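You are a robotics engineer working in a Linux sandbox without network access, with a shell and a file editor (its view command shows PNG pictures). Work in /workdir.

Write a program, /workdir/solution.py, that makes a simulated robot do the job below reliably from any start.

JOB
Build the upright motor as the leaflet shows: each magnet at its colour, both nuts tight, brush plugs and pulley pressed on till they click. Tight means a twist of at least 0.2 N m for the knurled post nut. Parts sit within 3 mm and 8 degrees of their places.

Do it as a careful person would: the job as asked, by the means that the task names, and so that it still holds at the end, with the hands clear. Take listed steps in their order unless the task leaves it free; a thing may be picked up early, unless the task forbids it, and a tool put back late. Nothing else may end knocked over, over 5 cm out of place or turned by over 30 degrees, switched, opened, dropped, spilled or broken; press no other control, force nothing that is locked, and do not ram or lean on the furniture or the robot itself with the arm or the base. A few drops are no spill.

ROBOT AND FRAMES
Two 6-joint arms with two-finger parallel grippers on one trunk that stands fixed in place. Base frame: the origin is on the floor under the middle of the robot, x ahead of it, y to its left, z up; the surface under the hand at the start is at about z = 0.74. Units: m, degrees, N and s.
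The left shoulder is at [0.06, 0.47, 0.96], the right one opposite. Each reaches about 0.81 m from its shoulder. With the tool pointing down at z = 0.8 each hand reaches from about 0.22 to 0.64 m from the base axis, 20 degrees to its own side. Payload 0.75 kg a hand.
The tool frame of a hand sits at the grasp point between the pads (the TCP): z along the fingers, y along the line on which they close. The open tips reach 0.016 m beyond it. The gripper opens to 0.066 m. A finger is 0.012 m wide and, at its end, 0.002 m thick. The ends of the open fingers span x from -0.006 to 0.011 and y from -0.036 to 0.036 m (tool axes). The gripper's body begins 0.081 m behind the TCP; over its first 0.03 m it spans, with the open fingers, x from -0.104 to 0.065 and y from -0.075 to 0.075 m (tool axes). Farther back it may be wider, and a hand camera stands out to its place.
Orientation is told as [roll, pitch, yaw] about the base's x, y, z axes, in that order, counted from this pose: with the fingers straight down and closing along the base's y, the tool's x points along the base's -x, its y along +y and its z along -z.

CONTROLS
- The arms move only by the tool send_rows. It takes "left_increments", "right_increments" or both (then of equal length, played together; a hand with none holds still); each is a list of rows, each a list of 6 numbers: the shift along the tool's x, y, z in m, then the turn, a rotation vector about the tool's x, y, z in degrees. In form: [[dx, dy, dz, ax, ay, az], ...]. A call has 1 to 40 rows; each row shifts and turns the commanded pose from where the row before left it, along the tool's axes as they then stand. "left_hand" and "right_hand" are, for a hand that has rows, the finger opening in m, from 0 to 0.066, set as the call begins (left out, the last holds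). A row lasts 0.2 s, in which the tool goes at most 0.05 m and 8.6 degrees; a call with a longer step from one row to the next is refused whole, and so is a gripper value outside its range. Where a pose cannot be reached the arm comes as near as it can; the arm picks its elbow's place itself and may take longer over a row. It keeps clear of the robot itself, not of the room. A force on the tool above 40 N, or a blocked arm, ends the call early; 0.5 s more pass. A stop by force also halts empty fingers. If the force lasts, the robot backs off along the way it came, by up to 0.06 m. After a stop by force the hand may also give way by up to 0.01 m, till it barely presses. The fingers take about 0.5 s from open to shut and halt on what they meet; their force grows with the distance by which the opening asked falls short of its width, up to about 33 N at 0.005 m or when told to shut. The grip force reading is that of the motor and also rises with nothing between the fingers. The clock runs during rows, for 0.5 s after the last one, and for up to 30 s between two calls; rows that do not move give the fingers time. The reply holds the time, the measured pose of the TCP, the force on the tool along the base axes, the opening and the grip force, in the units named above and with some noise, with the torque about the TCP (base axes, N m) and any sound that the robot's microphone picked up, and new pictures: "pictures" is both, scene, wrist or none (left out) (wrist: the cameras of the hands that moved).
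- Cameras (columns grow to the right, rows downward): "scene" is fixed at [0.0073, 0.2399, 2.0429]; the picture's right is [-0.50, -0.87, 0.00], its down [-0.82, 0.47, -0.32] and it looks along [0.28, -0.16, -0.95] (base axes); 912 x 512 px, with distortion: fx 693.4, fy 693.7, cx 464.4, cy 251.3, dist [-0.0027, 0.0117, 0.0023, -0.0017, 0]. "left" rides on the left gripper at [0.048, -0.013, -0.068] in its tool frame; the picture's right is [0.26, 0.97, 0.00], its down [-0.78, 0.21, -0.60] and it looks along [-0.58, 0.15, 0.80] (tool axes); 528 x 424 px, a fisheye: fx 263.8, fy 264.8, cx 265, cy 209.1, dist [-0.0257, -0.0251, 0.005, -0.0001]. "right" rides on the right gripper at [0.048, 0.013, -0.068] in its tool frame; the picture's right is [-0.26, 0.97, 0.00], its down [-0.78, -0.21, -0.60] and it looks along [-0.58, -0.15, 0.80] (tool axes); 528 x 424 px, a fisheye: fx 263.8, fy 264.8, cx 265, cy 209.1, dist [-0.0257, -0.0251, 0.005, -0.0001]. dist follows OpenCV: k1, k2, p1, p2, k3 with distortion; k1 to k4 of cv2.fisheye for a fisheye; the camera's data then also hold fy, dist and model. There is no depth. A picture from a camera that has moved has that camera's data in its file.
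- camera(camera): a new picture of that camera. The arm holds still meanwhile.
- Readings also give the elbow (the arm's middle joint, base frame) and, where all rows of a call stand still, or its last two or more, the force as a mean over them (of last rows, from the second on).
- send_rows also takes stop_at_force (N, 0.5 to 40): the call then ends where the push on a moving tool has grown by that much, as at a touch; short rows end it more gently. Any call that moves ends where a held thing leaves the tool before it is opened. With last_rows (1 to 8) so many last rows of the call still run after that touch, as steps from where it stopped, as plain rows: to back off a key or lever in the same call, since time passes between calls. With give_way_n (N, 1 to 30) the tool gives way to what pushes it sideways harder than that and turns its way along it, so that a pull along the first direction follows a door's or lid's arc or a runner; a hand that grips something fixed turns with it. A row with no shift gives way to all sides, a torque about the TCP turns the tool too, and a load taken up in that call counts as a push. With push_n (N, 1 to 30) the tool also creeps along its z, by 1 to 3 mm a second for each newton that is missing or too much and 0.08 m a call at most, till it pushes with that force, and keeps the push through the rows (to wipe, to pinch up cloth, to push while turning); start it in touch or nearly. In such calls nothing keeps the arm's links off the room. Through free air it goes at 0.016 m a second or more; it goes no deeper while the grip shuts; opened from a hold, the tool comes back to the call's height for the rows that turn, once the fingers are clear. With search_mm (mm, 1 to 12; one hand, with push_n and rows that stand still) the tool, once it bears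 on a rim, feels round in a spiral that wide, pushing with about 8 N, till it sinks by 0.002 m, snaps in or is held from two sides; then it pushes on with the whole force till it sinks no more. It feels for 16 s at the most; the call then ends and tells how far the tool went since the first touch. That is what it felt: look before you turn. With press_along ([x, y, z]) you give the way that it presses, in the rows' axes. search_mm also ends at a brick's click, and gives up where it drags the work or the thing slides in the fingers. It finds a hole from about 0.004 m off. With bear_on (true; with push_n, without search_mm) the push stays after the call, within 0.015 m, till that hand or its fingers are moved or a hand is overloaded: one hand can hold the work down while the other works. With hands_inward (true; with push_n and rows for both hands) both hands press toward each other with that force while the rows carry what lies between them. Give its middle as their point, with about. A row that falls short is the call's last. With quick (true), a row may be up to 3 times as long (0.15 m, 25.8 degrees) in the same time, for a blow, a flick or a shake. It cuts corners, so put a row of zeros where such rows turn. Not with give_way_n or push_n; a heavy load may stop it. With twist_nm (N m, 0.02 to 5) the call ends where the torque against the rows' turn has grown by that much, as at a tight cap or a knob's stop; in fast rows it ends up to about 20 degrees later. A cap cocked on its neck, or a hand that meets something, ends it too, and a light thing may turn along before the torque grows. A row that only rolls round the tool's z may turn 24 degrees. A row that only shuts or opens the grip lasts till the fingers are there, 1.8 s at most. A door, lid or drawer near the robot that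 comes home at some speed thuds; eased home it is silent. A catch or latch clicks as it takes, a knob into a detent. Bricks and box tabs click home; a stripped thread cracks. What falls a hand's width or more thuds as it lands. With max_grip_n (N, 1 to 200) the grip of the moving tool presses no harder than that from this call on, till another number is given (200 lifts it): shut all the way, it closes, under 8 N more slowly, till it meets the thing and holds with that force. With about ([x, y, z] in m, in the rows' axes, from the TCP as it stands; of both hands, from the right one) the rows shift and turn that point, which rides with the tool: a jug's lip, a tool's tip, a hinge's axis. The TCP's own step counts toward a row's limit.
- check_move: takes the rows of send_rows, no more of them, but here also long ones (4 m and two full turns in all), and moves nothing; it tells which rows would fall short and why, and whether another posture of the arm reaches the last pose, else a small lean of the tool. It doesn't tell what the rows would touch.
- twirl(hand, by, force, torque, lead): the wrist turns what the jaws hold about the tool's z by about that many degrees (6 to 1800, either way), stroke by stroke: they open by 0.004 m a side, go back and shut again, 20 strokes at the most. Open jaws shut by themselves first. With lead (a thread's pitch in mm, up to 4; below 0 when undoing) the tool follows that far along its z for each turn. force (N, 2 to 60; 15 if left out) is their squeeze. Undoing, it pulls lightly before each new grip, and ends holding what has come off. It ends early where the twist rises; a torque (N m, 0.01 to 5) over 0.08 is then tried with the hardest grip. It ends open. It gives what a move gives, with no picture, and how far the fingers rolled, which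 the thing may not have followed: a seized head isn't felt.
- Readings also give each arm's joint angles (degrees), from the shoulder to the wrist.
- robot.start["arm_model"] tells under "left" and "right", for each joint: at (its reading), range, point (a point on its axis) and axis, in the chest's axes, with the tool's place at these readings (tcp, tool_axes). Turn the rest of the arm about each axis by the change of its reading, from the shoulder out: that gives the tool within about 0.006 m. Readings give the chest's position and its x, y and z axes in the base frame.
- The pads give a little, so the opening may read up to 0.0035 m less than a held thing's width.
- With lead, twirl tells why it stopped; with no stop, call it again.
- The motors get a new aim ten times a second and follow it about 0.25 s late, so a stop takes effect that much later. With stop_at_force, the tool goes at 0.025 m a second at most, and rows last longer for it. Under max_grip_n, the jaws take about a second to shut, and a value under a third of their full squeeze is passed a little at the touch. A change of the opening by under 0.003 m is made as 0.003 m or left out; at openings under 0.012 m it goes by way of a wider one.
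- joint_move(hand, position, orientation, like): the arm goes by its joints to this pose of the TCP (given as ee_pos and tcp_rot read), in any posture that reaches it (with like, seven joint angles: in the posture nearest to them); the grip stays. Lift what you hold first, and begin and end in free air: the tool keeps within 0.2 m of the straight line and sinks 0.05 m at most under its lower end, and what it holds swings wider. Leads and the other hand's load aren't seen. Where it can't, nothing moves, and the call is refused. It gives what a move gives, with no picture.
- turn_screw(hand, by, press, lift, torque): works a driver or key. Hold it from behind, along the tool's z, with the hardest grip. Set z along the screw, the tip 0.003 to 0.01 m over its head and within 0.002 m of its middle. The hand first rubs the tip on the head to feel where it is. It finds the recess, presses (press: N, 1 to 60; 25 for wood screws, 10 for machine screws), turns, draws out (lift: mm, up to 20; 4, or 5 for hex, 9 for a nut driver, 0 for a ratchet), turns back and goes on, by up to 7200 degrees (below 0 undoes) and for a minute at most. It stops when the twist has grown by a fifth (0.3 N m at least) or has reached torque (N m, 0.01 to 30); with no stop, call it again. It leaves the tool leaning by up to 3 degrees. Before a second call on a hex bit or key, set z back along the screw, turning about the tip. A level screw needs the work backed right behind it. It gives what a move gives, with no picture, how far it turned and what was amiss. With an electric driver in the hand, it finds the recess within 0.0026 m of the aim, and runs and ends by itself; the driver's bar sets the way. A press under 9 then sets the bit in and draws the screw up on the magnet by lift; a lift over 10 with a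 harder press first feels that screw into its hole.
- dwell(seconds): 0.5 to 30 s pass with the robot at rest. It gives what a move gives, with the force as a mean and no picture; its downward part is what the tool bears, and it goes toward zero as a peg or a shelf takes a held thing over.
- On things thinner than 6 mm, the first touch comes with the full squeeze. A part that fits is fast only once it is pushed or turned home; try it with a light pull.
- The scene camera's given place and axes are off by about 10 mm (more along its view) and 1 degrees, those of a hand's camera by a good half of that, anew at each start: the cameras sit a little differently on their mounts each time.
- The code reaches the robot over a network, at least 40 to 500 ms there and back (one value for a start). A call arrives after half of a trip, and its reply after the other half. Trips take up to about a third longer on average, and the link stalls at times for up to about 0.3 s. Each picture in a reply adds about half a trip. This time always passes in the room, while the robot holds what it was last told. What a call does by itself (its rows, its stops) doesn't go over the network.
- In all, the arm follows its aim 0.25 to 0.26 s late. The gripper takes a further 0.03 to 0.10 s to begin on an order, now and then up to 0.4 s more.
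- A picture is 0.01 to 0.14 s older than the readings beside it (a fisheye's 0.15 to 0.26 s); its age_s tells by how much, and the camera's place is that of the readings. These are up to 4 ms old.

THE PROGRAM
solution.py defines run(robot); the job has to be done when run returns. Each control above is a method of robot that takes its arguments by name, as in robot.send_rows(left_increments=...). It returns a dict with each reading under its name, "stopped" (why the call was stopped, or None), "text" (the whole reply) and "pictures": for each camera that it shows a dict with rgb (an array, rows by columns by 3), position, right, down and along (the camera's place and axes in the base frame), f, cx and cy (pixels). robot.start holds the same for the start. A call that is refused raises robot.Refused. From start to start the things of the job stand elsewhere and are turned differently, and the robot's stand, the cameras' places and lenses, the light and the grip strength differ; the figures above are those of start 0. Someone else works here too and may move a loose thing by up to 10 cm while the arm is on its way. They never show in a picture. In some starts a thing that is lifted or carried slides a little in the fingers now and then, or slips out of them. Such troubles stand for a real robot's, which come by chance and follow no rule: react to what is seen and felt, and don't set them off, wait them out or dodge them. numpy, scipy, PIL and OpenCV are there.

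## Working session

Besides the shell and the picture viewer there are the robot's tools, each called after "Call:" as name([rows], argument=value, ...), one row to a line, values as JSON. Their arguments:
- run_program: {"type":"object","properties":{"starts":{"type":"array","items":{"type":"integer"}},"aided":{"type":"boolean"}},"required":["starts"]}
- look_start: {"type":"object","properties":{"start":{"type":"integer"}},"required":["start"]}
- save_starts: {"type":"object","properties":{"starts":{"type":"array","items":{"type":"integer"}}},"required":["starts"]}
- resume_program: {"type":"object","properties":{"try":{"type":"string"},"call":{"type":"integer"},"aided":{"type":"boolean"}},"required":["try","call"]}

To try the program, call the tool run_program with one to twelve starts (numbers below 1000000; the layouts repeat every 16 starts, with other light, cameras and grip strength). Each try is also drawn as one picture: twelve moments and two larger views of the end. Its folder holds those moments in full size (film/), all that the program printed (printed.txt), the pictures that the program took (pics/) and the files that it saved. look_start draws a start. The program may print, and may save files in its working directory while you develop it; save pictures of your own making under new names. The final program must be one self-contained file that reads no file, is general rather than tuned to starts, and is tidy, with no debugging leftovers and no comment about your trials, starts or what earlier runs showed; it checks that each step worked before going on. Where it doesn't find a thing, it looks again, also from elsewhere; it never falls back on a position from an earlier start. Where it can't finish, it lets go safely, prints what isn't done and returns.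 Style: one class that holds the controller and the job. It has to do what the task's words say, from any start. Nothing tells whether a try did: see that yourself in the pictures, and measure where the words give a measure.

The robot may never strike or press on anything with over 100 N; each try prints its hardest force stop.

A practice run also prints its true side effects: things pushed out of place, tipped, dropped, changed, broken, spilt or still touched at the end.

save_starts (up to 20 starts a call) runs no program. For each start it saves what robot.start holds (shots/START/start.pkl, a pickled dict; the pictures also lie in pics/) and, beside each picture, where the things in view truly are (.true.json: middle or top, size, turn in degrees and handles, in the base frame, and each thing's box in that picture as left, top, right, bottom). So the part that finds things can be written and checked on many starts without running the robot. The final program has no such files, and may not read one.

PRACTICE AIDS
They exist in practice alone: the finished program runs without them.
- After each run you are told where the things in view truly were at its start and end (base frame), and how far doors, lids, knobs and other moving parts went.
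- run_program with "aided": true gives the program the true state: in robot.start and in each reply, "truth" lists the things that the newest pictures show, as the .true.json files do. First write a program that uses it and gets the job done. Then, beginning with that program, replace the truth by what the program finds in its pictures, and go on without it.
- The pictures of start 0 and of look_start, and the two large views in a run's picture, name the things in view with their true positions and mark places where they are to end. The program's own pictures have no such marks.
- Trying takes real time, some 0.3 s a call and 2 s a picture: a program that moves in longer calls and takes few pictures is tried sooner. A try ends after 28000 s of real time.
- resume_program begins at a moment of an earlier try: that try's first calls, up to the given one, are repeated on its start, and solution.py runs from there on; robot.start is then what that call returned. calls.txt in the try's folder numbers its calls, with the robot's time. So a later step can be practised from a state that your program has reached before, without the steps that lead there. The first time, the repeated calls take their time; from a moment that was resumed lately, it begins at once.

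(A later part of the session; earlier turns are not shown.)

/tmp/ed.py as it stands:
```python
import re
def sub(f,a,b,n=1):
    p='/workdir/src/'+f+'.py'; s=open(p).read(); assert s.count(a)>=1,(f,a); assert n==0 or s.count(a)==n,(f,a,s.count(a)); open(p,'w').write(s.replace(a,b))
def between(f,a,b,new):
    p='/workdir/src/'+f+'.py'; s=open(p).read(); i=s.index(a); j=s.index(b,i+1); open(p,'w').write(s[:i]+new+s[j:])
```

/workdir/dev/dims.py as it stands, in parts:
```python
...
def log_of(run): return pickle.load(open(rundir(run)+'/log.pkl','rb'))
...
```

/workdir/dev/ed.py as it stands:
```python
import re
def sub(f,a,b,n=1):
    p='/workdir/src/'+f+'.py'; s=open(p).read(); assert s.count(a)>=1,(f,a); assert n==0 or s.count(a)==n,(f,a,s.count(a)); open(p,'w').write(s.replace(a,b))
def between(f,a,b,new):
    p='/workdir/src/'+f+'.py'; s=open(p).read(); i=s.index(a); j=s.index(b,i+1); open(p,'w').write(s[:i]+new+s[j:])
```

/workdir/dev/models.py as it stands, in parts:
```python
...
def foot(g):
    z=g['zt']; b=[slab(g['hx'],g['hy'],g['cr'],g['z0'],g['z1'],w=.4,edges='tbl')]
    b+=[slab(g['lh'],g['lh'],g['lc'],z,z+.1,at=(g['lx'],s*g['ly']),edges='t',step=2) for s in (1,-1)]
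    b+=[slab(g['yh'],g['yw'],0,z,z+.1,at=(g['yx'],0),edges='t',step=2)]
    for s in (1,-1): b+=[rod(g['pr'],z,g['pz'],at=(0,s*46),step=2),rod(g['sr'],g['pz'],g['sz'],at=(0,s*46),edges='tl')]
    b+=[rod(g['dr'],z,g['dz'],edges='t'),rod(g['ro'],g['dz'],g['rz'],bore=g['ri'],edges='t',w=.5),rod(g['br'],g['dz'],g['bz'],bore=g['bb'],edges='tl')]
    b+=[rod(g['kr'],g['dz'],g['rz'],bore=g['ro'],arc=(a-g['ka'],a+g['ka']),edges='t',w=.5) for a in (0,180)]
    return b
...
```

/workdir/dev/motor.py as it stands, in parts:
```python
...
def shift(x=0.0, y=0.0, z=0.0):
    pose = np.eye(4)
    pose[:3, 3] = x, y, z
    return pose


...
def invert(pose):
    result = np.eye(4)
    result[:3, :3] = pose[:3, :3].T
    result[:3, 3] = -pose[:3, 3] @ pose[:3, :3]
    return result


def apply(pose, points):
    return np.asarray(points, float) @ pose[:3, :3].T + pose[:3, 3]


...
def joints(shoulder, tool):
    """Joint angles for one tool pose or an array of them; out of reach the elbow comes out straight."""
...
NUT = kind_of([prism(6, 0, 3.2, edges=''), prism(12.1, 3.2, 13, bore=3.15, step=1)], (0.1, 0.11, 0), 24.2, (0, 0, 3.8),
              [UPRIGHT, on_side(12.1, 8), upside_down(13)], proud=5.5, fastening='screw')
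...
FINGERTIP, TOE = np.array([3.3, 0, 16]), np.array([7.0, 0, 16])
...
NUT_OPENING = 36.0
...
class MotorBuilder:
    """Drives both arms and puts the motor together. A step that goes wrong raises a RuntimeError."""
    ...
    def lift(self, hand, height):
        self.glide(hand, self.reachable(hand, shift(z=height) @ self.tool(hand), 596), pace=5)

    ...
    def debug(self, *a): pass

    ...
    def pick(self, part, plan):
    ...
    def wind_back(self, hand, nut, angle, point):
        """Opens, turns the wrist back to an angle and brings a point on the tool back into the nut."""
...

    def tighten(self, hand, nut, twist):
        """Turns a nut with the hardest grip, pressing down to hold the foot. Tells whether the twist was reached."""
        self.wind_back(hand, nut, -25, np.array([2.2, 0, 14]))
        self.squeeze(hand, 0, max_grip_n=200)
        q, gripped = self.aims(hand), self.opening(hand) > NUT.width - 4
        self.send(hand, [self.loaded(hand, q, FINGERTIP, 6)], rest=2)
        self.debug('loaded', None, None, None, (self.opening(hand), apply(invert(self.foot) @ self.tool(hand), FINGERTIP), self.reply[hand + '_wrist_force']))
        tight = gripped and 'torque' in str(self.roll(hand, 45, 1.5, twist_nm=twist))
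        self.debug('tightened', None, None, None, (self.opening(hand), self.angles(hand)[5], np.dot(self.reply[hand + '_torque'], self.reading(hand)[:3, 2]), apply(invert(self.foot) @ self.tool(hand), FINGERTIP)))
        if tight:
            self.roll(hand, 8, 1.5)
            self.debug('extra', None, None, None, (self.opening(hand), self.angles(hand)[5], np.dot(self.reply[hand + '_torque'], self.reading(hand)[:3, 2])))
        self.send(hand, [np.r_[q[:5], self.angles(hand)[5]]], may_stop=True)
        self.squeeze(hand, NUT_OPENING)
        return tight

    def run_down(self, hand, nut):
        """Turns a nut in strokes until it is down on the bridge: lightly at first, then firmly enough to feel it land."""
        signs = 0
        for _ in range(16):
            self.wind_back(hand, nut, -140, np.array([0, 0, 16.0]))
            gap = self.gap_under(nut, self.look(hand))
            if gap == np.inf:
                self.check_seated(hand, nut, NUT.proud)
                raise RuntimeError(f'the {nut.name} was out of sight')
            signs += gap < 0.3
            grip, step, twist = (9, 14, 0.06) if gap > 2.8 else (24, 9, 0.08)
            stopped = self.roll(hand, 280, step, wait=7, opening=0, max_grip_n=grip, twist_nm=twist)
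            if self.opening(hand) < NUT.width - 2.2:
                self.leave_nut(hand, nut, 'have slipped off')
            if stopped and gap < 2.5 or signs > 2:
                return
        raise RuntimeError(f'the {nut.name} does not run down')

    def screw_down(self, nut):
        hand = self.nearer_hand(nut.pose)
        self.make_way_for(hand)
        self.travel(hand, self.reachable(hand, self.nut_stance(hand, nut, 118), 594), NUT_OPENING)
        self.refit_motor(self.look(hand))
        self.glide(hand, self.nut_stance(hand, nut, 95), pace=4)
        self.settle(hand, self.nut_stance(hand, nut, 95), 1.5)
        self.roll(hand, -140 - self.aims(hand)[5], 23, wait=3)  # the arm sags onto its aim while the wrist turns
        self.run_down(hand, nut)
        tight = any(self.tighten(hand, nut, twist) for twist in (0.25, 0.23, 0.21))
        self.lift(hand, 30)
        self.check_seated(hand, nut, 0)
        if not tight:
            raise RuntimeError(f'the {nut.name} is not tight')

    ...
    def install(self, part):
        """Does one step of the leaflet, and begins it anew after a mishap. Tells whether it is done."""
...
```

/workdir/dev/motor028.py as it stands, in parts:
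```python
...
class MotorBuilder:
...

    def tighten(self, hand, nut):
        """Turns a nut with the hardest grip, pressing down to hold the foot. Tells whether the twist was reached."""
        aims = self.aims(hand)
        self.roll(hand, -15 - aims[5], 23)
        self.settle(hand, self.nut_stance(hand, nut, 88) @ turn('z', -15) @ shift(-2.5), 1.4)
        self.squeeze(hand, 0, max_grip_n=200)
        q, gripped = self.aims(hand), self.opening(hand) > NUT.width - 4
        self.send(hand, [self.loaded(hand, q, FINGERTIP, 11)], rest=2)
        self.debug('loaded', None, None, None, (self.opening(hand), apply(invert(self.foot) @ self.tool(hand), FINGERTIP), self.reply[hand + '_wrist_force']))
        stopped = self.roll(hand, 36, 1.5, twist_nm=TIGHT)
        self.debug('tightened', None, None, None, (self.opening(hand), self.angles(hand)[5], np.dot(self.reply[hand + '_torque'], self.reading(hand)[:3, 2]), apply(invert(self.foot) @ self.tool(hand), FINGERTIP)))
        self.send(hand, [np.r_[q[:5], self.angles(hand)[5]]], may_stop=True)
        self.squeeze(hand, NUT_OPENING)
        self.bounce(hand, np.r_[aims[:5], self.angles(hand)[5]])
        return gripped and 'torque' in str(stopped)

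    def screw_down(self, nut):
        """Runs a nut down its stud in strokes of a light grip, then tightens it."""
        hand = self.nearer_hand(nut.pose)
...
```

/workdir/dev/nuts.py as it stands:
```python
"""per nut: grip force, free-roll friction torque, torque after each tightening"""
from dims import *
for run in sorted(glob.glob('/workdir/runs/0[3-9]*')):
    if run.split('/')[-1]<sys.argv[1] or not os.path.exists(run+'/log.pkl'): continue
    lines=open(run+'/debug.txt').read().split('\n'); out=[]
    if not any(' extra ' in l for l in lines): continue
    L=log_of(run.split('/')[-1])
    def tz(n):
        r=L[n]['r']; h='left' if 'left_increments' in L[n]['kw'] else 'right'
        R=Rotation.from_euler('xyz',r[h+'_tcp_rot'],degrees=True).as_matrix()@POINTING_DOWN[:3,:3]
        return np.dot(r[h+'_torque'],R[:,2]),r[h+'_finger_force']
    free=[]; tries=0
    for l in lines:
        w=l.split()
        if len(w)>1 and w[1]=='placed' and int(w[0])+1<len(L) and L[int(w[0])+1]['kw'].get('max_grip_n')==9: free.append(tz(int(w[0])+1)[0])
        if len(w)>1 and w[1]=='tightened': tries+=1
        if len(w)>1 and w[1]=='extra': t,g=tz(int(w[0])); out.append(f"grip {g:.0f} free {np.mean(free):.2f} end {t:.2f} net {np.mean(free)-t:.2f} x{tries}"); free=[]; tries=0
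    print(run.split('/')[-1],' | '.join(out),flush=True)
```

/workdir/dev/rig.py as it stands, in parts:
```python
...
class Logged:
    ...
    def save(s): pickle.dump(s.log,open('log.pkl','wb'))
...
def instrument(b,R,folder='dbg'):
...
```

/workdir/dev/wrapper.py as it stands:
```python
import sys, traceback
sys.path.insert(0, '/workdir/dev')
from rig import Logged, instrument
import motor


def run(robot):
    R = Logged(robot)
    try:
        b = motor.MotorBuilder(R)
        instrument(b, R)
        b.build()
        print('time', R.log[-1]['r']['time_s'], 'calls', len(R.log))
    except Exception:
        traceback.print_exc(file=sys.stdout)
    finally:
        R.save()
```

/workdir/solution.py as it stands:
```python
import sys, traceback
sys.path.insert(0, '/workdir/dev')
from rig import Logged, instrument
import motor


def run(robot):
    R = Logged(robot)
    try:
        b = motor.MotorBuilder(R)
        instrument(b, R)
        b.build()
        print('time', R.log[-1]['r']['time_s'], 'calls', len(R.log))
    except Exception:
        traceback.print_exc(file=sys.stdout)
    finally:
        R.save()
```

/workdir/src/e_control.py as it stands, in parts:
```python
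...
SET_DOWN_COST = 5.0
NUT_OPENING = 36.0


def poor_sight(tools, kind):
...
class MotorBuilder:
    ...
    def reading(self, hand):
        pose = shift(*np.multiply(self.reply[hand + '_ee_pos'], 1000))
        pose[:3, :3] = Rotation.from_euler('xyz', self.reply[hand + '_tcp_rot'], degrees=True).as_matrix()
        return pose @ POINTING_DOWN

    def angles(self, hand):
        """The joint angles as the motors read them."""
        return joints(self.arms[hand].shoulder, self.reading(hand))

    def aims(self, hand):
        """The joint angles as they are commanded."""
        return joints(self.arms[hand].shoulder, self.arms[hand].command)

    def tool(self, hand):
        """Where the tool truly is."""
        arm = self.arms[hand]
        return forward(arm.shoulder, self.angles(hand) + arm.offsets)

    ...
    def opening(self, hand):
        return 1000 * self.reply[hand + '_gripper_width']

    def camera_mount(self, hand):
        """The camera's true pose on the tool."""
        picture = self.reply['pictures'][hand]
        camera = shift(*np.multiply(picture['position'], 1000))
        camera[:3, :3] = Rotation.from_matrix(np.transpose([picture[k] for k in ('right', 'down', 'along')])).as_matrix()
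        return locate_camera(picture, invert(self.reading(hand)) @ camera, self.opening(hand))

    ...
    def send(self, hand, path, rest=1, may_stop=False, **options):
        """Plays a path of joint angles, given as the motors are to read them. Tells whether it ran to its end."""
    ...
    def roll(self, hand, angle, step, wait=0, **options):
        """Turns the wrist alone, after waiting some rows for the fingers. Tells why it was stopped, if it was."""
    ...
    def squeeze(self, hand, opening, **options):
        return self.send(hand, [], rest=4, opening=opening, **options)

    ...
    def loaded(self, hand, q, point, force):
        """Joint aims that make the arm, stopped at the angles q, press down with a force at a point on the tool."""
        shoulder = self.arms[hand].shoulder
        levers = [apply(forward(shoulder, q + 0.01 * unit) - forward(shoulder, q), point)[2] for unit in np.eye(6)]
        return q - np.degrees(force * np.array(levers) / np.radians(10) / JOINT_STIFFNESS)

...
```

```bash
cd /workdir && cat > /tmp/e.py <<'E'
from ed import *
between('g_handling',"    def tighten(","    def run_down",'''    def tighten(self, hand, nut):
        """Turns a nut with the hardest grip, pressing down to hold the foot. Tells the highest twist that it has taken."""
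        self.wind_back(hand, nut, -38, np.array([2.2, 0, 14]))
        self.roll(hand, 10, 4)
        friction, twists = self.wrist_torque(hand), [0.0]
        self.squeeze(hand, 0, max_grip_n=200)
        q = self.aims(hand)
        self.send(hand, [self.loaded(hand, q, FINGERTIP, 6)], rest=2)
        self.debug('loaded', None, None, None, (self.opening(hand), apply(invert(self.foot) @ self.tool(hand), FINGERTIP), self.reply[hand + '_wrist_force']))
        while len(twists) < 12 and max(twists) < AMPLE_TWIST and self.opening(hand) > NUT.width - 4:
            self.roll(hand, 4.5, 1.6)
            twists.append(self.wrist_torque(hand) - friction)
        self.debug('twists', None, None, None, (self.reply[hand + '_finger_force'], friction, np.array(twists[1:]), apply(invert(self.foot) @ self.tool(hand), FINGERTIP)))
        self.send(hand, [np.r_[q[:5], self.angles(hand)[5]]], may_stop=True)
        self.squeeze(hand, NUT_OPENING)
        return max(twists)

''')
sub('g_handling',"""        tight = any(self.tighten(hand, nut, twist) for twist in (0.25, 0.23, 0.21))
""","""        tight = any(self.tighten(hand, nut) >= twist for twist in (AMPLE_TWIST, 1.25 * TIGHT_TWIST, TIGHT_TWIST))
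""")
sub('e_control',"NUT_OPENING = 36.0\n","NUT_OPENING = 36.0\nTIGHT_TWIST, AMPLE_TWIST = 0.2, 0.31  # N m\n")
sub('e_control','''    def camera_mount(self''','''    def wrist_torque(self, hand):
        """The torque with which the wrist turns clockwise, its own friction included."""
        return -np.dot(self.reply[hand + '_torque'], self.reading(hand)[:3, 2])

    def camera_mount(self''')
E
./py /tmp/e.py && ./build; grep -n "torque\|twist" dev/fake.py; grep -n "loaded\|DONE left nut\|DONE right nut" runs/038_start26/debug.txt | cut -c1-80; sed -n 1,60p dev/fake.py | cut -c1-220
```

```text
7:        s.start=pickle.load(open(f'/workdir/shots/{n}/start.pkl','rb')); s.start['truth']=layout(n); s.b=m.MotorBuilder(s); s.pose={h:s.b.reading(h) for h in m.HANDS}; s.w={h:.066 for h in m.HANDS}; s.t=0; s.n=0; s.twists=0; s.width=0
22:        if k.get("twist_nm",.1)!=.1:
23:            s.twists+=1
24:            if s.twists%3==0 or k['twist_nm']>.2: r['stopped']='the torque grew'
241:303 loaded 23.5 [-0.83 47.12 90.19] [1.5, -3.1, 3.8]
247:310 DONE left nut t=944 [('knurled p', [399, 56, 829], -171.0, 0), ('knurled
300:411 loaded 23.5 [ -0.1  -47.11  88.86] [5.6, 4.6, 6.2]
306:418 DONE right nut t=1266 [('knurled p', [400, 56, 829], -171.0, 0), ('knurl
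"""kinematic stand-in for the robot, to catch Python errors: ./py dev/fake.py START"""
from rig import *
import motor as m, sys, runpy, tempfile
class Ideal:
    class Refused(Exception): pass
    def __init__(s,n):
        s.start=pickle.load(open(f'/workdir/shots/{n}/start.pkl','rb')); s.start['truth']=layout(n); s.b=m.MotorBuilder(s); s.pose={h:s.b.reading(h) for h in m.HANDS}; s.w={h:.066 for h in m.HANDS}; s.t=0; s.n=0; s.twist
    def send_rows(s,**k):
        r=dict(s.start); r['stopped']=None; r['text']='x'; s.n+=1
        for h in m.HANDS:
            rows=k.get(h+'_increments')
            if rows is not None:
                assert 1<=len(rows)<=40,len(rows); s.t+=.2*len(rows)+.8
                for row in rows:
                    row=np.array(row,float); assert m.length(row[:3])<=.05 and (m.length(row[3:])<=8.6 or (not row[:5].any() and abs(row[5])<=24)),row
                    s.pose[h]=s.pose[h]@m.from_six(row*[1e3,1e3,1e3,1,1,1])
                    if m.length(m.apply(s.pose[h],[0,0,-m.WRIST_TO_TCP])-s.b.arms[h].shoulder)>602: print('REACH',s.n)
                    q=m.joints(s.b.arms[h].shoulder,s.pose[h])
                    if abs(q[5])>178 or q[4]<10 or q[4]>125 or abs(q[3])>170: print('JOINT',s.n,q)
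            if h+'_hand' in k: assert 0<=k[h+'_hand']<=.066; s.w[h]=k[h+'_hand'] or s.width/1e3
            r[h+'_ee_pos']=s.pose[h][:3,3]/1e3; r[h+'_tcp_rot']=m.Rotation.from_matrix((s.pose[h]@m.POINTING_DOWN)[:3,:3]).as_euler('xyz',degrees=True); r[h+'_gripper_width']=s.w[h]
        if k.get("twist_nm",.1)!=.1:
            s.twists+=1
            if s.twists%3==0 or k['twist_nm']>.2: r['stopped']='the torque grew'
        r['time_s']=s.t
        if s.click: r['heard']='snap'; s.click=False
        return r
    click=False
if __name__=='__main__':
    n=int(sys.argv[1]); foot=true_pose([t for t in layout(n) if 'foot' in t['name']][0])
    ok=lambda pose:m.Record(pose=pose,support=.9,seen=200.)
    m.fit=lambda views,body,pose,*a,**k:ok(k.get('prior') if k.get('prior') is not None else pose); m.search=lambda view,body,poses,*a,**k:[poses[len(poses)//2]]; m.spot_motor=lambda *a:ok(foot)
    m.locate_camera=lambda picture,nominal,opening:nominal
    R=Ideal(n); B=m.MotorBuilder
    B.spot_parts=lambda b,*a:fill(b,layout(n))
    def hook(name,f):
        old=getattr(B,name); setattr(B,name,lambda b,*a,**k:(f(b,*a),old(b,*a,**k))[1])
    hook('pick',lambda b,p,plan:setattr(R,'width',plan.width-1)); hook('press',lambda b,*a:setattr(R,'click',True))
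    os.chdir(tempfile.mkdtemp()); Logged.save=lambda s:None; import rig; rig.overlay=lambda *a,**k:np.zeros((8,8,3),np.uint8)
    runpy.run_path('/workdir/dev/wrapper.py')['run'](R); print('calls',R.n,'time',round(R.t),os.getcwd())
```

```bash
cd /workdir && python3 - <<'E'
s=open('dev/fake.py').read()
s=s.replace("        r['time_s']=s.t\n","        s.hard=k.get('max_grip_n',s.hard)\n        for h in m.HANDS: r[h+'_torque']=[0,0,.1+.35*(s.w[h]<.03 and s.hard==200)]\n        r['time_s']=s.t\n").replace("    click=False\n","    click=False; hard=0\n",1)
open('dev/fake.py','w').write(s)
E
./py dev/fake.py 6 2>&1 | tail -3; grep -l "held thing left" runs/*/debug.txt; ./py - <<'E'
from dims import *
for run in glob.glob('/workdir/runs/0[23]*/debug.txt'):
    ls=[l for l in open(run) if 'held thing left' in l]
    if not ls or not os.path.exists(run.replace('debug.txt','log.pkl')): continue
    name=run.split('/')[-2]; L=log_of(name)
    for l in ls:
        n=int(l.split()[0]); h='left' if 'left hand' in l else 'right'
        if n<len(L): print(name,l.strip()[:40],len(L[n]['kw'][h+'_increments']),[(np.array(L[k]['r'][h+'_ee_pos'])*1e3).round().tolist() for k in (n-1,n)],[L[k]['r']['time_s'] for k in (n-3,n-2,n-1,n)],L[n]['r'].get('heard'))
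E
```

```text
The motor is built.
time 946.2000000000021 calls 388
calls 387 time 946 /tmp/tmp3sw39k1o
runs/026_start0/debug.txt
runs/028_start1/debug.txt
runs/028_start13/debug.txt
runs/028_start19/debug.txt
runs/030_start1/debug.txt
runs/030_start8/debug.txt
runs/031_start1/debug.txt
runs/031_start13/debug.txt
runs/031_start8/debug.txt
runs/033_start27/debug.txt
runs/038_start26/debug.txt
033_start27 97 stopped stopped in row 2 (left hand): 10 [[447.0, 66.0, 846.0], [442.0, 66.0, 836.0]] [279.5, 281.9, 282.6, 284.3] None
026_start0 130 stopped stopped in row 5 (left hand) 7 [[400.0, 66.0, 827.0], [398.0, 67.0, 810.0]] [308.7, 309.6, 312.8, 314.3] None
026_start0 474 # False (-0.019, 111.6) 12.7 2.5 ['s 27 [[392.0, 8.0, 842.0], [400.0, 10.0, 844.0]] [1127.0, 1127.9, 1129.0, 1139.6] None
028_start1 127 stopped stopped in row 4 (left hand) 9 [[502.0, 40.0, 805.0], [498.0, 47.0, 806.0]] [335.1, 337.5, 340.0, 341.2] None
038_start26 323 stopped stopped in row 7 (right hand 27 [[304.0, -102.0, 778.0], [304.0, -107.0, 854.0]] [979.0, 981.4, 982.5, 985.5] None
031_start1 389 stopped stopped in row 13 (right han 28 [[494.0, -30.0, 848.0], [504.0, -44.0, 846.0]] [1041.8, 1045.0, 1045.8, 1051.7] None
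030_start1 530 stopped stopped in row 5 (left hand) 40 [[499.0, 183.0, 785.0], [487.0, 180.0, 887.0]] [1545.6, 1548.3, 1549.5, 1552.8] None
031_start13 185 stopped stopped in row 3 (left hand) 9 [[497.0, 132.0, 835.0], [488.0, 140.0, 822.0]] [481.3, 484.8, 487.0, 488.1] None
028_start19 347 stopped stopped in row 15 (left hand 28 [[458.0, 115.0, 846.0], [454.0, 117.0, 845.0]] [917.5, 918.6, 920.1, 927.2] None
028_start19 423 stopped stopped in row 15 (left hand 28 [[466.0, 116.0, 848.0], [459.0, 112.0, 848.0]] [1070.4, 1071.6, 1073.7, 1079.7] None
028_start19 646 stopped stopped in row 14 (left hand 28 [[464.0, 34.0, 847.0], [455.0, 30.0, 846.0]] [1640.5, 1641.7, 1644.0, 1649.6] None
030_start8 109 stopped stopped in row 4 (left hand) 9 [[379.0, -6.0, 834.0], [374.0, 1.0, 847.0]] [321.7, 324.7, 327.6, 329.3] None
031_start8 161 stopped stopped in row 3 (right hand 9 [[400.0, -61.0, 809.0], [396.0, -66.0, 810.0]] [455.5, 457.9, 460.0, 461.3] None
028_start13 115 stopped stopped in row 2 (left hand) 9 [[499.0, 130.0, 810.0], [498.0, 131.0, 808.0]] [313.0, 315.4, 317.8, 318.7] None
```

```bash
cd /workdir && W=150 dev/g 030_start1 515 560 "route|held|MISH|spotted|shut|stopped"; grep -h "slide -[1-9]" runs/03[58]*/debug.txt | wc -l;  grep "slide -[1-9].*False" runs/03[58]*/debug.txt | sed 's/runs.//; s/.debug.txt//; s/  */ /g' | cut -c1-150
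```

```text
516 route armature [('l', 3.8), ('l', 2.6)] 50.0 40.01 36
527 shut 35.0 32.9
529 held sup 0.78 n 158 [-1.7 0.2 -0.12 0.06 0.18 -0.09] loose [-1.75 0.14 -0.53] slide 1.76
530 stopped  5 (left hand): the held thing left the tool
531 MISHAP the armature is not between the fingers any more
2
035_start48:150 held sup 0.80 n 326 [ 3.26 0.07 2.92 -0.14 0. 0.4 ] loose [3.26 0.01 2.97] slide -4.38 False
```

```bash
cd /workdir && cat > dev/drops.py <<'E'
import sys, traceback
sys.path.insert(0, '/workdir/dev')
from rig import Logged, instrument, np
import motor as m

NAMES = ['ring', 'red magnet', 'blue magnet', 'armature']
def run(robot):
    R = Logged(robot)
    try:
        b = m.MotorBuilder(R); instrument(b, R); dropped = set(); pick = b.pick
        def dropping_pick(part, plan):
            pick(part, plan)
            if part.name not in dropped:
                dropped.add(part.name); b.lift(plan.hand, 45); b.debug('DROP', None, None, None, part.name)
                b.send(plan.hand, [m.joints(b.arms[plan.hand].shoulder, m.shift(z=15) @ b.arms[plan.hand].command)], opening=part.width + 3)
                b.squeeze(plan.hand, 0)
        b.pick = dropping_pick
        put = b.put_in; ok = True
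        for name in NAMES:
            part = b.parts[name]
            if not b.install(part): print(name, 'FAILED'); part.fitted = False
            else: b.debug('DONE', None, None, None, name)
        print('time', R.log[-1]['r']['time_s'], 'calls', len(R.log))
    except Exception:
        traceback.print_exc(file=sys.stdout)
    finally:
        R.save()
E
cp dev/drops.py solution.py
```

```text
(no output)
```

Call:
run_program(starts=[0,3,5,6], aided=true)

```text
start 0: the program ran to its end; ended at 1703 s after 526 calls; force stops 0; side effects: none; picture: runs/039_start0/film.png
truly, at the start (base frame, m): steel yoke ring middle [0.431, 0.235, 0.756], turned 164.0 degrees; red magnet middle [0.285, 0.132, 0.759], turned 174.0 degrees; blue magnet middle [0.29, 0.217, 0.759], turned -110.0 degrees; copper armature middle [0.4, -0.154, 0.789], turned 65.0 degrees; white thrust collar middle [0.383, -0.1, 0.744], turned -161.0 degrees; brown bearing bridge middle [0.582, 0.254, 0.744], turned -86.0 degrees; knurled post nut middle [0.24, -0.024, 0.746], turned -50.0 degrees; knurled post nut middle [0.289, -0.122, 0.746], turned 43.0 degrees; black brush plug middle [0.552, 0.074, 0.746], turned 16.0 degrees; black brush plug middle [0.405, -0.055, 0.746], turned 123.0 degrees; yellow drive pulley middle [0.454, -0.106, 0.746], turned -49.0 degrees; motor foot middle [0.4, 0.06, 0.786], turned -90.0 degrees; blue mailer right inner wall middle [0.377, 0.386, 0.741], turned to 0.0 degrees (shut 90.0, open 0.0); drilled parts block middle [0.535, -0.04, 0.751], turned -90.0 degrees; blue mailer right wall top middle [0.377, 0.42, 0.741], turned to 0.0 degrees (shut 90.0, open 0.0); blue mailer right outer wall middle [0.377, 0.455, 0.741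], turned to 0.0 degrees (shut 90.0, open 0.0)
truly, at the end (base frame, m): steel yoke ring middle [0.399, 0.06, 0.77], turned 91.0 degrees; red magnet middle [0.217, 0.21, 0.746], turned 82.0 degrees; blue magnet middle [0.228, 0.247, 0.746], turned 59.0 degrees; copper armature middle [0.4, 0.061, 0.804], turned -80.0 degrees; white thrust collar middle [0.383, -0.1, 0.744], turned -161.0 degrees; brown bearing bridge middle [0.582, 0.254, 0.744], turned -86.0 degrees; knurled post nut middle [0.24, -0.024, 0.746], turned -50.0 degrees; knurled post nut middle [0.289, -0.122, 0.746], turned 43.0 degrees; black brush plug middle [0.552, 0.074, 0.746], turned 16.0 degrees; black brush plug middle [0.405, -0.055, 0.746], turned 123.0 degrees; motor foot middle [0.4, 0.06, 0.786], turned -90.0 degrees; drilled parts block middle [0.535, -0.04, 0.751], turned -90.0 degrees; blue mailer right front ear middle [0.285, 0.463, 0.741], turned to -0.0 degrees (shut 90.0, open 0.0); blue mailer right wall top middle [0.377, 0.42, 0.741], turned to 0.0 degrees (shut 90.0, open 0.0); blue mailer right outer wall middle [0.377, 0.455, 0.741], turned to 0.0 degrees (shut 90.0, open 0.0); blue mailer right inner wall middle [0.377, 0.386, 0.741], turned to 0.0 degrees (shut 90.0, open 0.0)
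truly, parts that move: blue mailer right inner wall turns from 90 (shut) to 0 (open) degrees: 0 at the start, 0 to 0 on the way, 0 at the end; blue mailer right wall top turns from 90 (shut) to 0 (open) degrees: 0 at the start, 0 to 0 on the way, 0 at the end; blue mailer right outer wall turns from 90 (shut) to 0 (open) degrees: 0 at the start, 0 to 0 on the way, 0 at the end; blue mailer right front ear turns from 90 (shut) to 0 (open) degrees: -0 at the start, -0 to -0 on the way, -0 at the end; blue mailer right back ear turns from 90 (shut) to 0 (open) degrees: 0 at the start, 0 to 0 on the way, 0 at the end; blue mailer right lid wing turns from 90 (shut) to 0 (open) degrees: 0 at the start, 0 to 0 on the way, 0 at the end
ring: the ring is not between the fingers any more
red magnet: the red magnet is not between the fingers any more
red magnet: the red magnet is not where it was
red magnet: the red magnet is not where it was
red magnet: the red magnet is not where it was
red magnet: the red magnet is not where it was
red magnet: the red magnet is not where it was
red magnet FAILED
blue magnet: the blue magnet is not between the fingers any more
blue magnet: the blue magnet is nowhere to be seen
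blue magnet: the blue magnet is nowhere to be seen
blue magnet: the blue magnet is nowhere to be seen
blue magnet: the blue magnet is nowhere to be seen
blue magnet: the blue magnet is nowhere to be seen
blue magnet FAILED
armature: the armature is not between the fingers any more
armature: the armature is not between the fingers any more
time 1702.8 calls 527

start 3: the program ran to its end; ended at 731 s after 270 calls; force stops 0; side effects: none; picture: runs/039_start3/film.png
truly, at the start (base frame, m): steel yoke ring middle [0.33, 0.095, 0.756], turned 106.0 degrees; red magnet middle [0.369, 0.251, 0.759], turned -68.0 degrees; blue magnet middle [0.432, 0.161, 0.759], turned -71.0 degrees; copper armature middle [0.427, 0.267, 0.789], turned -91.0 degrees; white thrust collar middle [0.32, 0.011, 0.744], turned -51.0 degrees; brown bearing bridge middle [0.568, 0.235, 0.744], turned -121.0 degrees; knurled post nut middle [0.388, -0.074, 0.746], turned 125.0 degrees; knurled post nut middle [0.337, -0.056, 0.746], turned -14.0 degrees; black brush plug middle [0.512, -0.05, 0.746], turned 151.0 degrees; black brush plug middle [0.47, -0.067, 0.746], turned -77.0 degrees; yellow drive pulley middle [0.339, -0.154, 0.746], turned -6.0 degrees; motor foot middle [0.45, 0.06, 0.786], turned -90.0 degrees; drilled parts block middle [0.552, -0.028, 0.751], turned -82.0 degrees
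truly, at the end (base frame, m): steel yoke ring middle [0.45, 0.06, 0.77], turned -109.0 degrees; red magnet middle [0.45, 0.08, 0.776], turned 88.0 degrees; blue magnet middle [0.45, 0.04, 0.776], turned -89.0 degrees; copper armature middle [0.45, 0.06, 0.804], turned 14.0 degrees; white thrust collar middle [0.32, 0.011, 0.744], turned -51.0 degrees; brown bearing bridge middle [0.568, 0.235, 0.744], turned -121.0 degrees; knurled post nut middle [0.388, -0.074, 0.746], turned 125.0 degrees; knurled post nut middle [0.337, -0.056, 0.746], turned -14.0 degrees; black brush plug middle [0.512, -0.05, 0.746], turned 151.0 degrees; black brush plug middle [0.47, -0.067, 0.746], turned -77.0 degrees; yellow drive pulley middle [0.339, -0.154, 0.746], turned -6.0 degrees; motor foot middle [0.45, 0.06, 0.786], turned -90.0 degrees; drilled parts block middle [0.552, -0.028, 0.751], turned -82.0 degrees; leaflet middle [0.761, 0.047, 0.873], turned -98.0 degrees; blue mailer right inner wall middle [0.427, 0.386, 0.741], turned to 0.0 degrees (shut 90.0, open 0.0); blue mailer right wall top middle [0.427, 0.42, 0.741], turned to 0.0 degrees (shut 90.0, open 0.0)
truly, parts that move: blue mailer right front ear turns from 90 (shut) to 0 (open) degrees: -0 at the start, -0 to -0 on the way, -0 at the end; blue mailer right inner wall turns from 90 (shut) to 0 (open) degrees: 0 at the start, 0 to 0 on the way, 0 at the end; blue mailer right wall top turns from 90 (shut) to 0 (open) degrees: 0 at the start, 0 to 0 on the way, 0 at the end; blue mailer right outer wall turns from 90 (shut) to 0 (open) degrees: 0 at the start, 0 to 0 on the way, 0 at the end; blue mailer front wall turns from 90 (shut) to 0 (open) degrees: 0 at the start, 0 to 0 on the way, 0 at the end; blue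 mailer right back ear turns from 90 (shut) to 0 (open) degrees: 0 at the start, 0 to 0 on the way, 0 at the end; blue mailer right lid wing turns from 90 (shut) to 0 (open) degrees: 0 at the start, 0 to 0 on the way, 0 at the end
ring: the ring is not between the fingers any more
red magnet: the red magnet is not between the fingers any more
blue magnet: the blue magnet is not between the fingers any more
armature: the armature is not between the fingers any more
time 730.8 calls 271

start 5: the program ran to its end; ended at 1017 s after 329 calls; force stops 0; side effects: none; picture: runs/039_start5/film.png
truly, at the start (base frame, m): steel yoke ring middle [0.315, 0.086, 0.756], turned -136.0 degrees; red magnet middle [0.4, 0.181, 0.759], turned 157.0 degrees; blue magnet middle [0.31, 0.249, 0.759], turned 80.0 degrees; copper armature middle [0.52, 0.176, 0.789], turned -31.0 degrees; white thrust collar middle [0.394, -0.099, 0.744], turned 106.0 degrees; brown bearing bridge middle [0.489, 0.278, 0.744], turned -129.0 degrees; knurled post nut middle [0.31, -0.062, 0.746], turned 48.0 degrees; knurled post nut middle [0.493, -0.061, 0.746], turned -22.0 degrees; black brush plug middle [0.466, -0.117, 0.746], turned -9.0 degrees; black brush plug middle [0.515, -0.149, 0.746], turned -168.0 degrees; yellow drive pulley middle [0.404, -0.147, 0.746], turned -28.0 degrees; motor foot middle [0.45, 0.06, 0.786], turned -90.0 degrees; drilled parts block middle [0.585, -0.04, 0.751], turned -90.0 degrees; blue mailer right inner wall middle [0.427, 0.386, 0.741], turned to 0.0 degrees (shut 90.0, open 0.0); blue mailer right wall top middle [0.427, 0.42, 0.741], turned to 0.0 degrees (shut 90.0, open 0.0); blue mailer right front ear middle [0.335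, 0.463, 0.741], turned to -0.0 degrees (shut 90.0, open 0.0)
truly, at the end (base frame, m): steel yoke ring middle [0.449, 0.06, 0.77], turned -16.0 degrees; red magnet middle [0.386, 0.24, 0.746], turned -2.0 degrees; copper armature middle [0.45, 0.06, 0.804], turned -45.0 degrees; white thrust collar middle [0.394, -0.099, 0.744], turned 106.0 degrees; brown bearing bridge middle [0.489, 0.278, 0.744], turned -129.0 degrees; knurled post nut middle [0.31, -0.062, 0.746], turned 48.0 degrees; knurled post nut middle [0.493, -0.061, 0.746], turned -22.0 degrees; black brush plug middle [0.466, -0.117, 0.746], turned -9.0 degrees; black brush plug middle [0.515, -0.149, 0.746], turned -168.0 degrees; yellow drive pulley middle [0.404, -0.147, 0.746], turned -28.0 degrees; motor foot middle [0.45, 0.06, 0.786], turned -90.0 degrees; drilled parts block middle [0.585, -0.04, 0.751], turned -90.0 degrees; blue mailer right inner wall middle [0.427, 0.386, 0.741], turned to 0.0 degrees (shut 90.0, open 0.0); leaflet middle [0.811, 0.087, 0.873], turned -92.0 degrees; blue mailer right wall top middle [0.427, 0.42, 0.741], turned to 0.0 degrees (shut 90.0, open 0.0); blue mailer right outer wall middle [0.427, 0.455, 0.741], turned to 0.0 degrees (shut 90.0, open 0.0)
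truly, parts that move: blue mailer right inner wall turns from 90 (shut) to 0 (open) degrees: 0 at the start, 0 to 0 on the way, 0 at the end; blue mailer right wall top turns from 90 (shut) to 0 (open) degrees: 0 at the start, 0 to 0 on the way, 0 at the end; blue mailer right front ear turns from 90 (shut) to 0 (open) degrees: -0 at the start, -0 to -0 on the way, -0 at the end; blue mailer right outer wall turns from 90 (shut) to 0 (open) degrees: 0 at the start, 0 to 0 on the way, 0 at the end; blue mailer front wall turns from 90 (shut) to 0 (open) degrees: 0 at the start, 0 to 0 on the way, 0 at the end; blue mailer right back ear turns from 90 (shut) to 0 (open) degrees: 0 at the start, 0 to 0 on the way, 0 at the end; blue mailer right lid wing turns from 90 (shut) to 0 (open) degrees: 0 at the start, 0 to 0 on the way, 0 at the end
ring: the ring is not between the fingers any more
red magnet: the red magnet is not between the fingers any more
red magnet: the red magnet is not where it was
red magnet: the red magnet is not where it was
red magnet: the red magnet is nowhere to be seen
red magnet: the red magnet is nowhere to be seen
red magnet: the red magnet is nowhere to be seen
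red magnet FAILED
blue magnet: no arm can take the blue magnet to its place
blue magnet: no arm can take the blue magnet to its place
blue magnet: no arm can take the blue magnet to its place
blue magnet: no arm can take the blue magnet to its place
blue magnet: no arm can take the blue magnet to its place
blue magnet: no arm can take the blue magnet to its place
blue magnet FAILED
armature: the armature is not between the fingers any more
time 1017.3 calls 330

start 6: the program ran to its end; ended at 1612 s after 509 calls; force stops 0; side effects: none; picture: runs/039_start6/film.png
truly, at the start (base frame, m): steel yoke ring middle [0.375, 0.202, 0.756], turned 168.0 degrees; red magnet middle [0.296, 0.258, 0.759], turned 122.0 degrees; blue magnet middle [0.421, 0.132, 0.759], turned 69.0 degrees; copper armature middle [0.36, -0.117, 0.789], turned 151.0 degrees; white thrust collar middle [0.515, 0.066, 0.744], turned -172.0 degrees; brown bearing bridge middle [0.523, 0.164, 0.744], turned -3.0 degrees; knurled post nut middle [0.245, 0.004, 0.746], turned -140.0 degrees; knurled post nut middle [0.284, -0.075, 0.746], turned -77.0 degrees; black brush plug middle [0.413, -0.095, 0.746], turned 73.0 degrees; black brush plug middle [0.453, -0.175, 0.746], turned 152.0 degrees; yellow drive pulley middle [0.38, -0.207, 0.746], turned -143.0 degrees; motor foot middle [0.4, 0.01, 0.786], turned -90.0 degrees; blue mailer right inner wall middle [0.377, 0.336, 0.741], turned to 0.0 degrees (shut 90.0, open 0.0); blue mailer right wall top middle [0.377, 0.37, 0.741], turned to 0.0 degrees (shut 90.0, open 0.0); blue mailer right outer wall middle [0.377, 0.405, 0.741], turned to 0.0 degrees (shut 90.0, open 0.0); drilled parts block middle [0.535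, -0.09, 0.751], turned -90.0 degrees
truly, at the end (base frame, m): steel yoke ring middle [0.399, 0.011, 0.77], turned -87.0 degrees; red magnet middle [0.399, 0.031, 0.776], turned 89.0 degrees; blue magnet middle [0.383, 0.181, 0.746], turned -141.0 degrees; copper armature middle [0.399, 0.011, 0.804], turned 32.0 degrees; white thrust collar middle [0.515, 0.066, 0.744], turned -172.0 degrees; brown bearing bridge middle [0.523, 0.164, 0.744], turned -3.0 degrees; knurled post nut middle [0.245, 0.004, 0.746], turned -140.0 degrees; knurled post nut middle [0.284, -0.075, 0.746], turned -77.0 degrees; black brush plug middle [0.413, -0.095, 0.746], turned 73.0 degrees; black brush plug middle [0.453, -0.175, 0.746], turned 152.0 degrees; yellow drive pulley middle [0.38, -0.207, 0.746], turned -143.0 degrees; motor foot middle [0.399, 0.011, 0.786], turned -90.0 degrees; drilled parts block middle [0.535, -0.09, 0.751], turned -90.0 degrees; blue mailer right front ear middle [0.285, 0.413, 0.741], turned to -0.0 degrees (shut 90.0, open 0.0); blue mailer right outer wall middle [0.377, 0.405, 0.741], turned to 0.0 degrees (shut 90.0, open 0.0); blue mailer right wall top middle [0.377, 0.37, 0.741], turned to 0.0 degrees (shut 90.0, open 0.0)
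truly, parts that move: blue mailer right inner wall turns from 90 (shut) to 0 (open) degrees: 0 at the start, 0 to 0 on the way, 0 at the end; blue mailer right wall top turns from 90 (shut) to 0 (open) degrees: 0 at the start, 0 to 0 on the way, 0 at the end; blue mailer right outer wall turns from 90 (shut) to 0 (open) degrees: 0 at the start, 0 to 0 on the way, 0 at the end; blue mailer right front ear turns from 90 (shut) to 0 (open) degrees: -0 at the start, -0 to -0 on the way, -0 at the end; blue mailer front wall turns from 90 (shut) to 0 (open) degrees: 0 at the start, 0 to 0 on the way, 0 at the end; blue mailer right back ear turns from 90 (shut) to 0 (open) degrees: 0 at the start, 0 to 0 on the way, 0 at the end; blue mailer right lid wing turns from 90 (shut) to 0 (open) degrees: 0 at the start, 0 to 0 on the way, 0 at the end
ring: the ring is not between the fingers any more
red magnet: the red magnet is not between the fingers any more
blue magnet: the blue magnet is not between the fingers any more
blue magnet: the blue magnet is not where it was
blue magnet: the blue magnet is not where it was
blue magnet: the blue magnet is not where it was
blue magnet: the blue magnet is not where it was
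blue magnet: the blue magnet is not where it was
blue magnet FAILED
armature: the armature is not between the fingers any more
time 1611.9 calls 510
```

```bash
cd /workdir && for r in 0 3 5 6; do echo == $r; W=120 dev/g 039_start$r 0 999 "spotted.*(magnet|armature|ring)|rest.*magnet|DROP|route" | awk '$1>50' | head -$([ $r = 3 ] && echo 30 || echo 16) | cut -c1-105; done
```

```text
== 0
57 DROP ring
69 spotted sup 0.78 n 792 ring 0.78 [14.6 186.45 16.71] 0.0
69 route ring [('l', 0.1), ('l', 0.3)] 10.0 10.0 58
93 route red magnet [('l', 0.4), ('l', 2.7)] 10.0 3.0 36.8
97 rest sup 0.89 n 108 red magnet [-0.45 -0.28 -0.6 -0. 0. 0.47]
99 rest sup 0.79 n 122 red magnet [-0.4 -0.02 -0.2 -0. 0. -0.22]
104 DROP red magnet
116 spotted sup 0.26 n 84 red magnet 0.15 [-195.06 180.88 18.76] 0.0
116 spotted sup 0.69 n 198 red magnet 0.51 [-182.8 156.48 5.74] 90.0
116 route red magnet [('l', 4.1), ('l', 7.2)] 40.0 37.0 36.8
119 rest sup 0.36 n 123 red magnet [3.1 1.1 8.32 0.73 -0. -0.]
128 spotted sup 0.25 n 293 red magnet 0.13 [-194.05 178.77 18.83] 0.0
128 spotted sup 0.77 n 337 red magnet 0.57 [-182.79 157.19 5.45] 90.0
128 route red magnet [('l', 5.3), ('l', 6.1)] 50.0 27.0 36.8
131 rest sup 0.26 n 103 red magnet [0.44 4.37 8.67 0.27 -0. -0.]
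141 spotted sup 0.25 n 294 red magnet 0.09 [-206.02 128.31 18.77] 0.0
== 3
60 DROP ring
72 spotted sup 0.88 n 734 ring 0.86 [-145.35 69.26 16.11] 0.0
72 route ring [('l', 0.1), ('l', 1.0)] 10.0 10.0 58
94 route red magnet [('l', 2.8), ('l', 4.2)] 30.0 17.03 36.8
97 rest sup 0.93 n 126 red magnet [0.27 -0.05 -0.69 -0. 0. 0.28]
99 rest sup 0.85 n 133 red magnet [-0.65 0.19 -0.36 -0. 0. -0.35]
106 DROP red magnet
118 spotted sup 0.26 n 188 red magnet 0.15 [-205.83 148.93 18.35] 0.0
118 spotted sup 0.92 n 371 red magnet 0.77 [-90.18 226.99 4.88] 90.0
118 route red magnet [('l', 4.2), ('l', 5.4)] 50.0 27.03 36.8
121 rest sup 0.78 n 122 red magnet [-0.27 0.41 1.11 0.13 0. -0.]
124 rest sup 0.81 n 126 red magnet [-0.26 -0.2 -1.29 -0.53 0. -0.]
148 route blue magnet [('l', 0.1), ('l', 3.4)] 5.0 8.02 36.8
151 rest sup 0.82 n 121 blue magnet [0.22 -0.2 -0.4 -0. -0. 0.11]
153 rest sup 0.82 n 146 blue magnet [0.29 -0.07 -0.39 0. -0. -0.1]
158 DROP blue magnet
170 spotted sup 0.22 n 330 blue magnet 0.11 [-26.88 66.08 18.91] 0.0
170 spotted sup 0.86 n 361 blue magnet 0.61 [-39.16 126.83 5.16] 90.0
170 route blue magnet [('l', 0.0), ('l', 0.0), ('r', 2.6), ('r', 7.1)] 0.0 0.0 36.8
172 rest sup 0.91 n 132 blue magnet [0.41 -0.03 0.28 -0.05 0. 0.]
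174 rest sup 0.71 n 133 blue magnet [0.67 0.23 -0.32 -0.06 0. 0.]
185 route blue magnet [('r', 2.6), ('r', 7.1)] 40.0 36.98 36.8
190 rest sup 0.90 n 123 blue magnet [0.04 -0.47 -2.46 -0.42 -0. 0.]
195 rest sup 0.82 n 121 blue magnet [0.49 -0.09 0.29 0.08 -0. 0.]
219 route armature [('l', 0.2), ('l', 0.4)] 10.0 9.97 36
231 DROP armature
242 spotted sup 0.77 n 915 armature 0.76 [-30.88 211.42 47.64] 0.0
242 route armature [('l', 0.1), ('l', 1.1)] 10.0 9.99 36
== 5
57 DROP ring
69 spotted sup 0.89 n 694 ring 0.85 [-155.67 64.76 15.87] 0.0
69 route ring [('l', 0.0), ('l', 0.8)] 5.0 5.0 58
93 route red magnet [('l', 0.8), ('l', 4.5)] 15.0 2.04 36.8
96 rest sup 0.91 n 111 red magnet [-0.33 0.08 -0.87 -0. 0. -0.27]
98 rest sup 0.87 n 124 red magnet [-0.48 0.28 -0.72 0. 0. 0.62]
103 DROP red magnet
115 spotted sup 0.15 n 331 red magnet 0.08 [-62.5 181.53 19.1] 0.0
115 spotted sup 0.64 n 335 red magnet 0.5 [-64.89 180.24 5.65] 90.0
115 route red magnet [('l', 3.1), ('l', 2.7), ('l', 1.4), ('l', 6.8)] 40.0 50.0 36.8
118 rest sup 0.32 n 118 red magnet [-1.57 0.21 -10.51 -1. -0. 0.]
128 spotted sup 0.30 n 124 red magnet 0.12 [-206.56 236.94 18.96] 0.0
128 spotted sup 0.66 n 304 red magnet 0.52 [-64.96 180.31 5.86] 90.0
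128 route red magnet [('l', 3.1), ('l', 2.7), ('l', 1.4), ('l', 6.8)] 40.0 50.0 36.8
131 rest sup 0.35 n 118 red magnet [-1.2 -0.29 -10.4 -1.71 -0. 0.]
141 spotted sup 0.31 n 114 red magnet 0.15 [-206.37 239.67 18.96] 0.0
== 6
58 DROP ring
70 spotted sup 0.82 n 774 ring 0.81 [-31.64 196.97 15.84] 0.0
70 route ring [('l', 0.1), ('l', 0.9)] 10.0 10.0 58
94 route red magnet [('l', 1.5), ('l', 3.6)] 10.0 2.98 36.8
98 rest sup 0.95 n 109 red magnet [-0.84 -0.41 -0.72 -0. 0. 0.62]
100 rest sup 0.90 n 123 red magnet [-0.57 -0.1 -0.95 -0. 0. 0.14]
105 DROP red magnet
117 spotted sup 0.92 n 322 red magnet 0.9 [-111.6 254.41 17.7] 0.0
117 route red magnet [('l', 3.3), ('l', 4.4)] 10.0 2.98 36.8
119 rest sup 0.90 n 112 red magnet [-0.71 0.25 0.01 -0. -0. -0.2]
122 rest sup 0.82 n 130 red magnet [0.19 -0.08 -0.08 0. -0. 0.25]
148 route blue magnet [('l', 0.7), ('l', 2.9)] 5.0 8.01 36.8
151 rest sup 0.89 n 117 blue magnet [-0.88 -0.25 -0.14 0. -0. -1.21]
154 rest sup 0.79 n 137 blue magnet [0.6 -0.17 -0.35 0. -0. 0.12]
160 DROP blue magnet
172 spotted sup 0.22 n 287 blue magnet 0.13 [-12.19 184.45 18.64] 0.0
```

```bash
cd /workdir && cat > /tmp/m.py <<'E'
import cv2,glob,numpy as np
fs=['039_start0/dbg/0119_rest.jpg','039_start5/dbg/0118_rest.jpg',sorted(f for f in glob.glob('/workdir/runs/039_start6/dbg/01[7-9]*_rest.jpg'))[0][14:],'039_start3/dbg/0121_rest.jpg']
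cv2.imwrite('/workdir/v/a.png',np.hstack([cv2.resize(cv2.imread('/workdir/runs/'+f),(340,340)) for f in fs]))
E
./py /tmp/m.py; ./py - <<'E'
from dims import *
for run,name,a,z in (('039_start0','red mag',106,135),('039_start5','red mag',105,135),('039_start6','blue mag',162,190),('039_start3','red mag',108,124)):
    L=log_of(run); last=None
    for n in range(a,z):
        t=[t for t in L[n]['r'].get('truth',[]) if name in t['name']]
        if t:
            now={k:t[0].get(k) for k in ('centre','yaw','tilt','size','axis')}
            if now!=last: print(run,n,now)
            last=now
E
```

```text
039_start0 106 {'centre': [0.218, 0.216, 0.746], 'yaw': -101.0, 'tilt': 90, 'size': [0.012, 0.037, 0.039], 'axis': None}
039_start5 105 {'centre': [0.386, 0.24, 0.746], 'yaw': -2.0, 'tilt': 90, 'size': [0.012, 0.037, 0.039], 'axis': None}
039_start6 162 {'centre': [0.383, 0.181, 0.746], 'yaw': -141.0, 'tilt': 90, 'size': [0.012, 0.037, 0.039], 'axis': None}
039_start3 108 {'centre': [0.36, 0.286, 0.746], 'yaw': 82.0, 'tilt': 90, 'size': [0.012, 0.037, 0.039], 'axis': None}Traceback (most recent call last):
  File "/tmp/m.py", line 2, in <module>
    fs=['039_start0/dbg/0119_rest.jpg','039_start5/dbg/0118_rest.jpg',sorted(f for f in glob.glob('/workdir/runs/039_start6/dbg/01[7-9]*_rest.jpg'))[0][14:],'039_start3/dbg/0121_rest.jpg']
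                                                                      ~~~~~~~~~~~~~~~~~~~~~~~~~~~~~~~~~~~~~~~~~~~~~~~~~~~~~~~~~~~~~~~~~~~~~~~~~~~~~~^^^
IndexError: list index out of range
```

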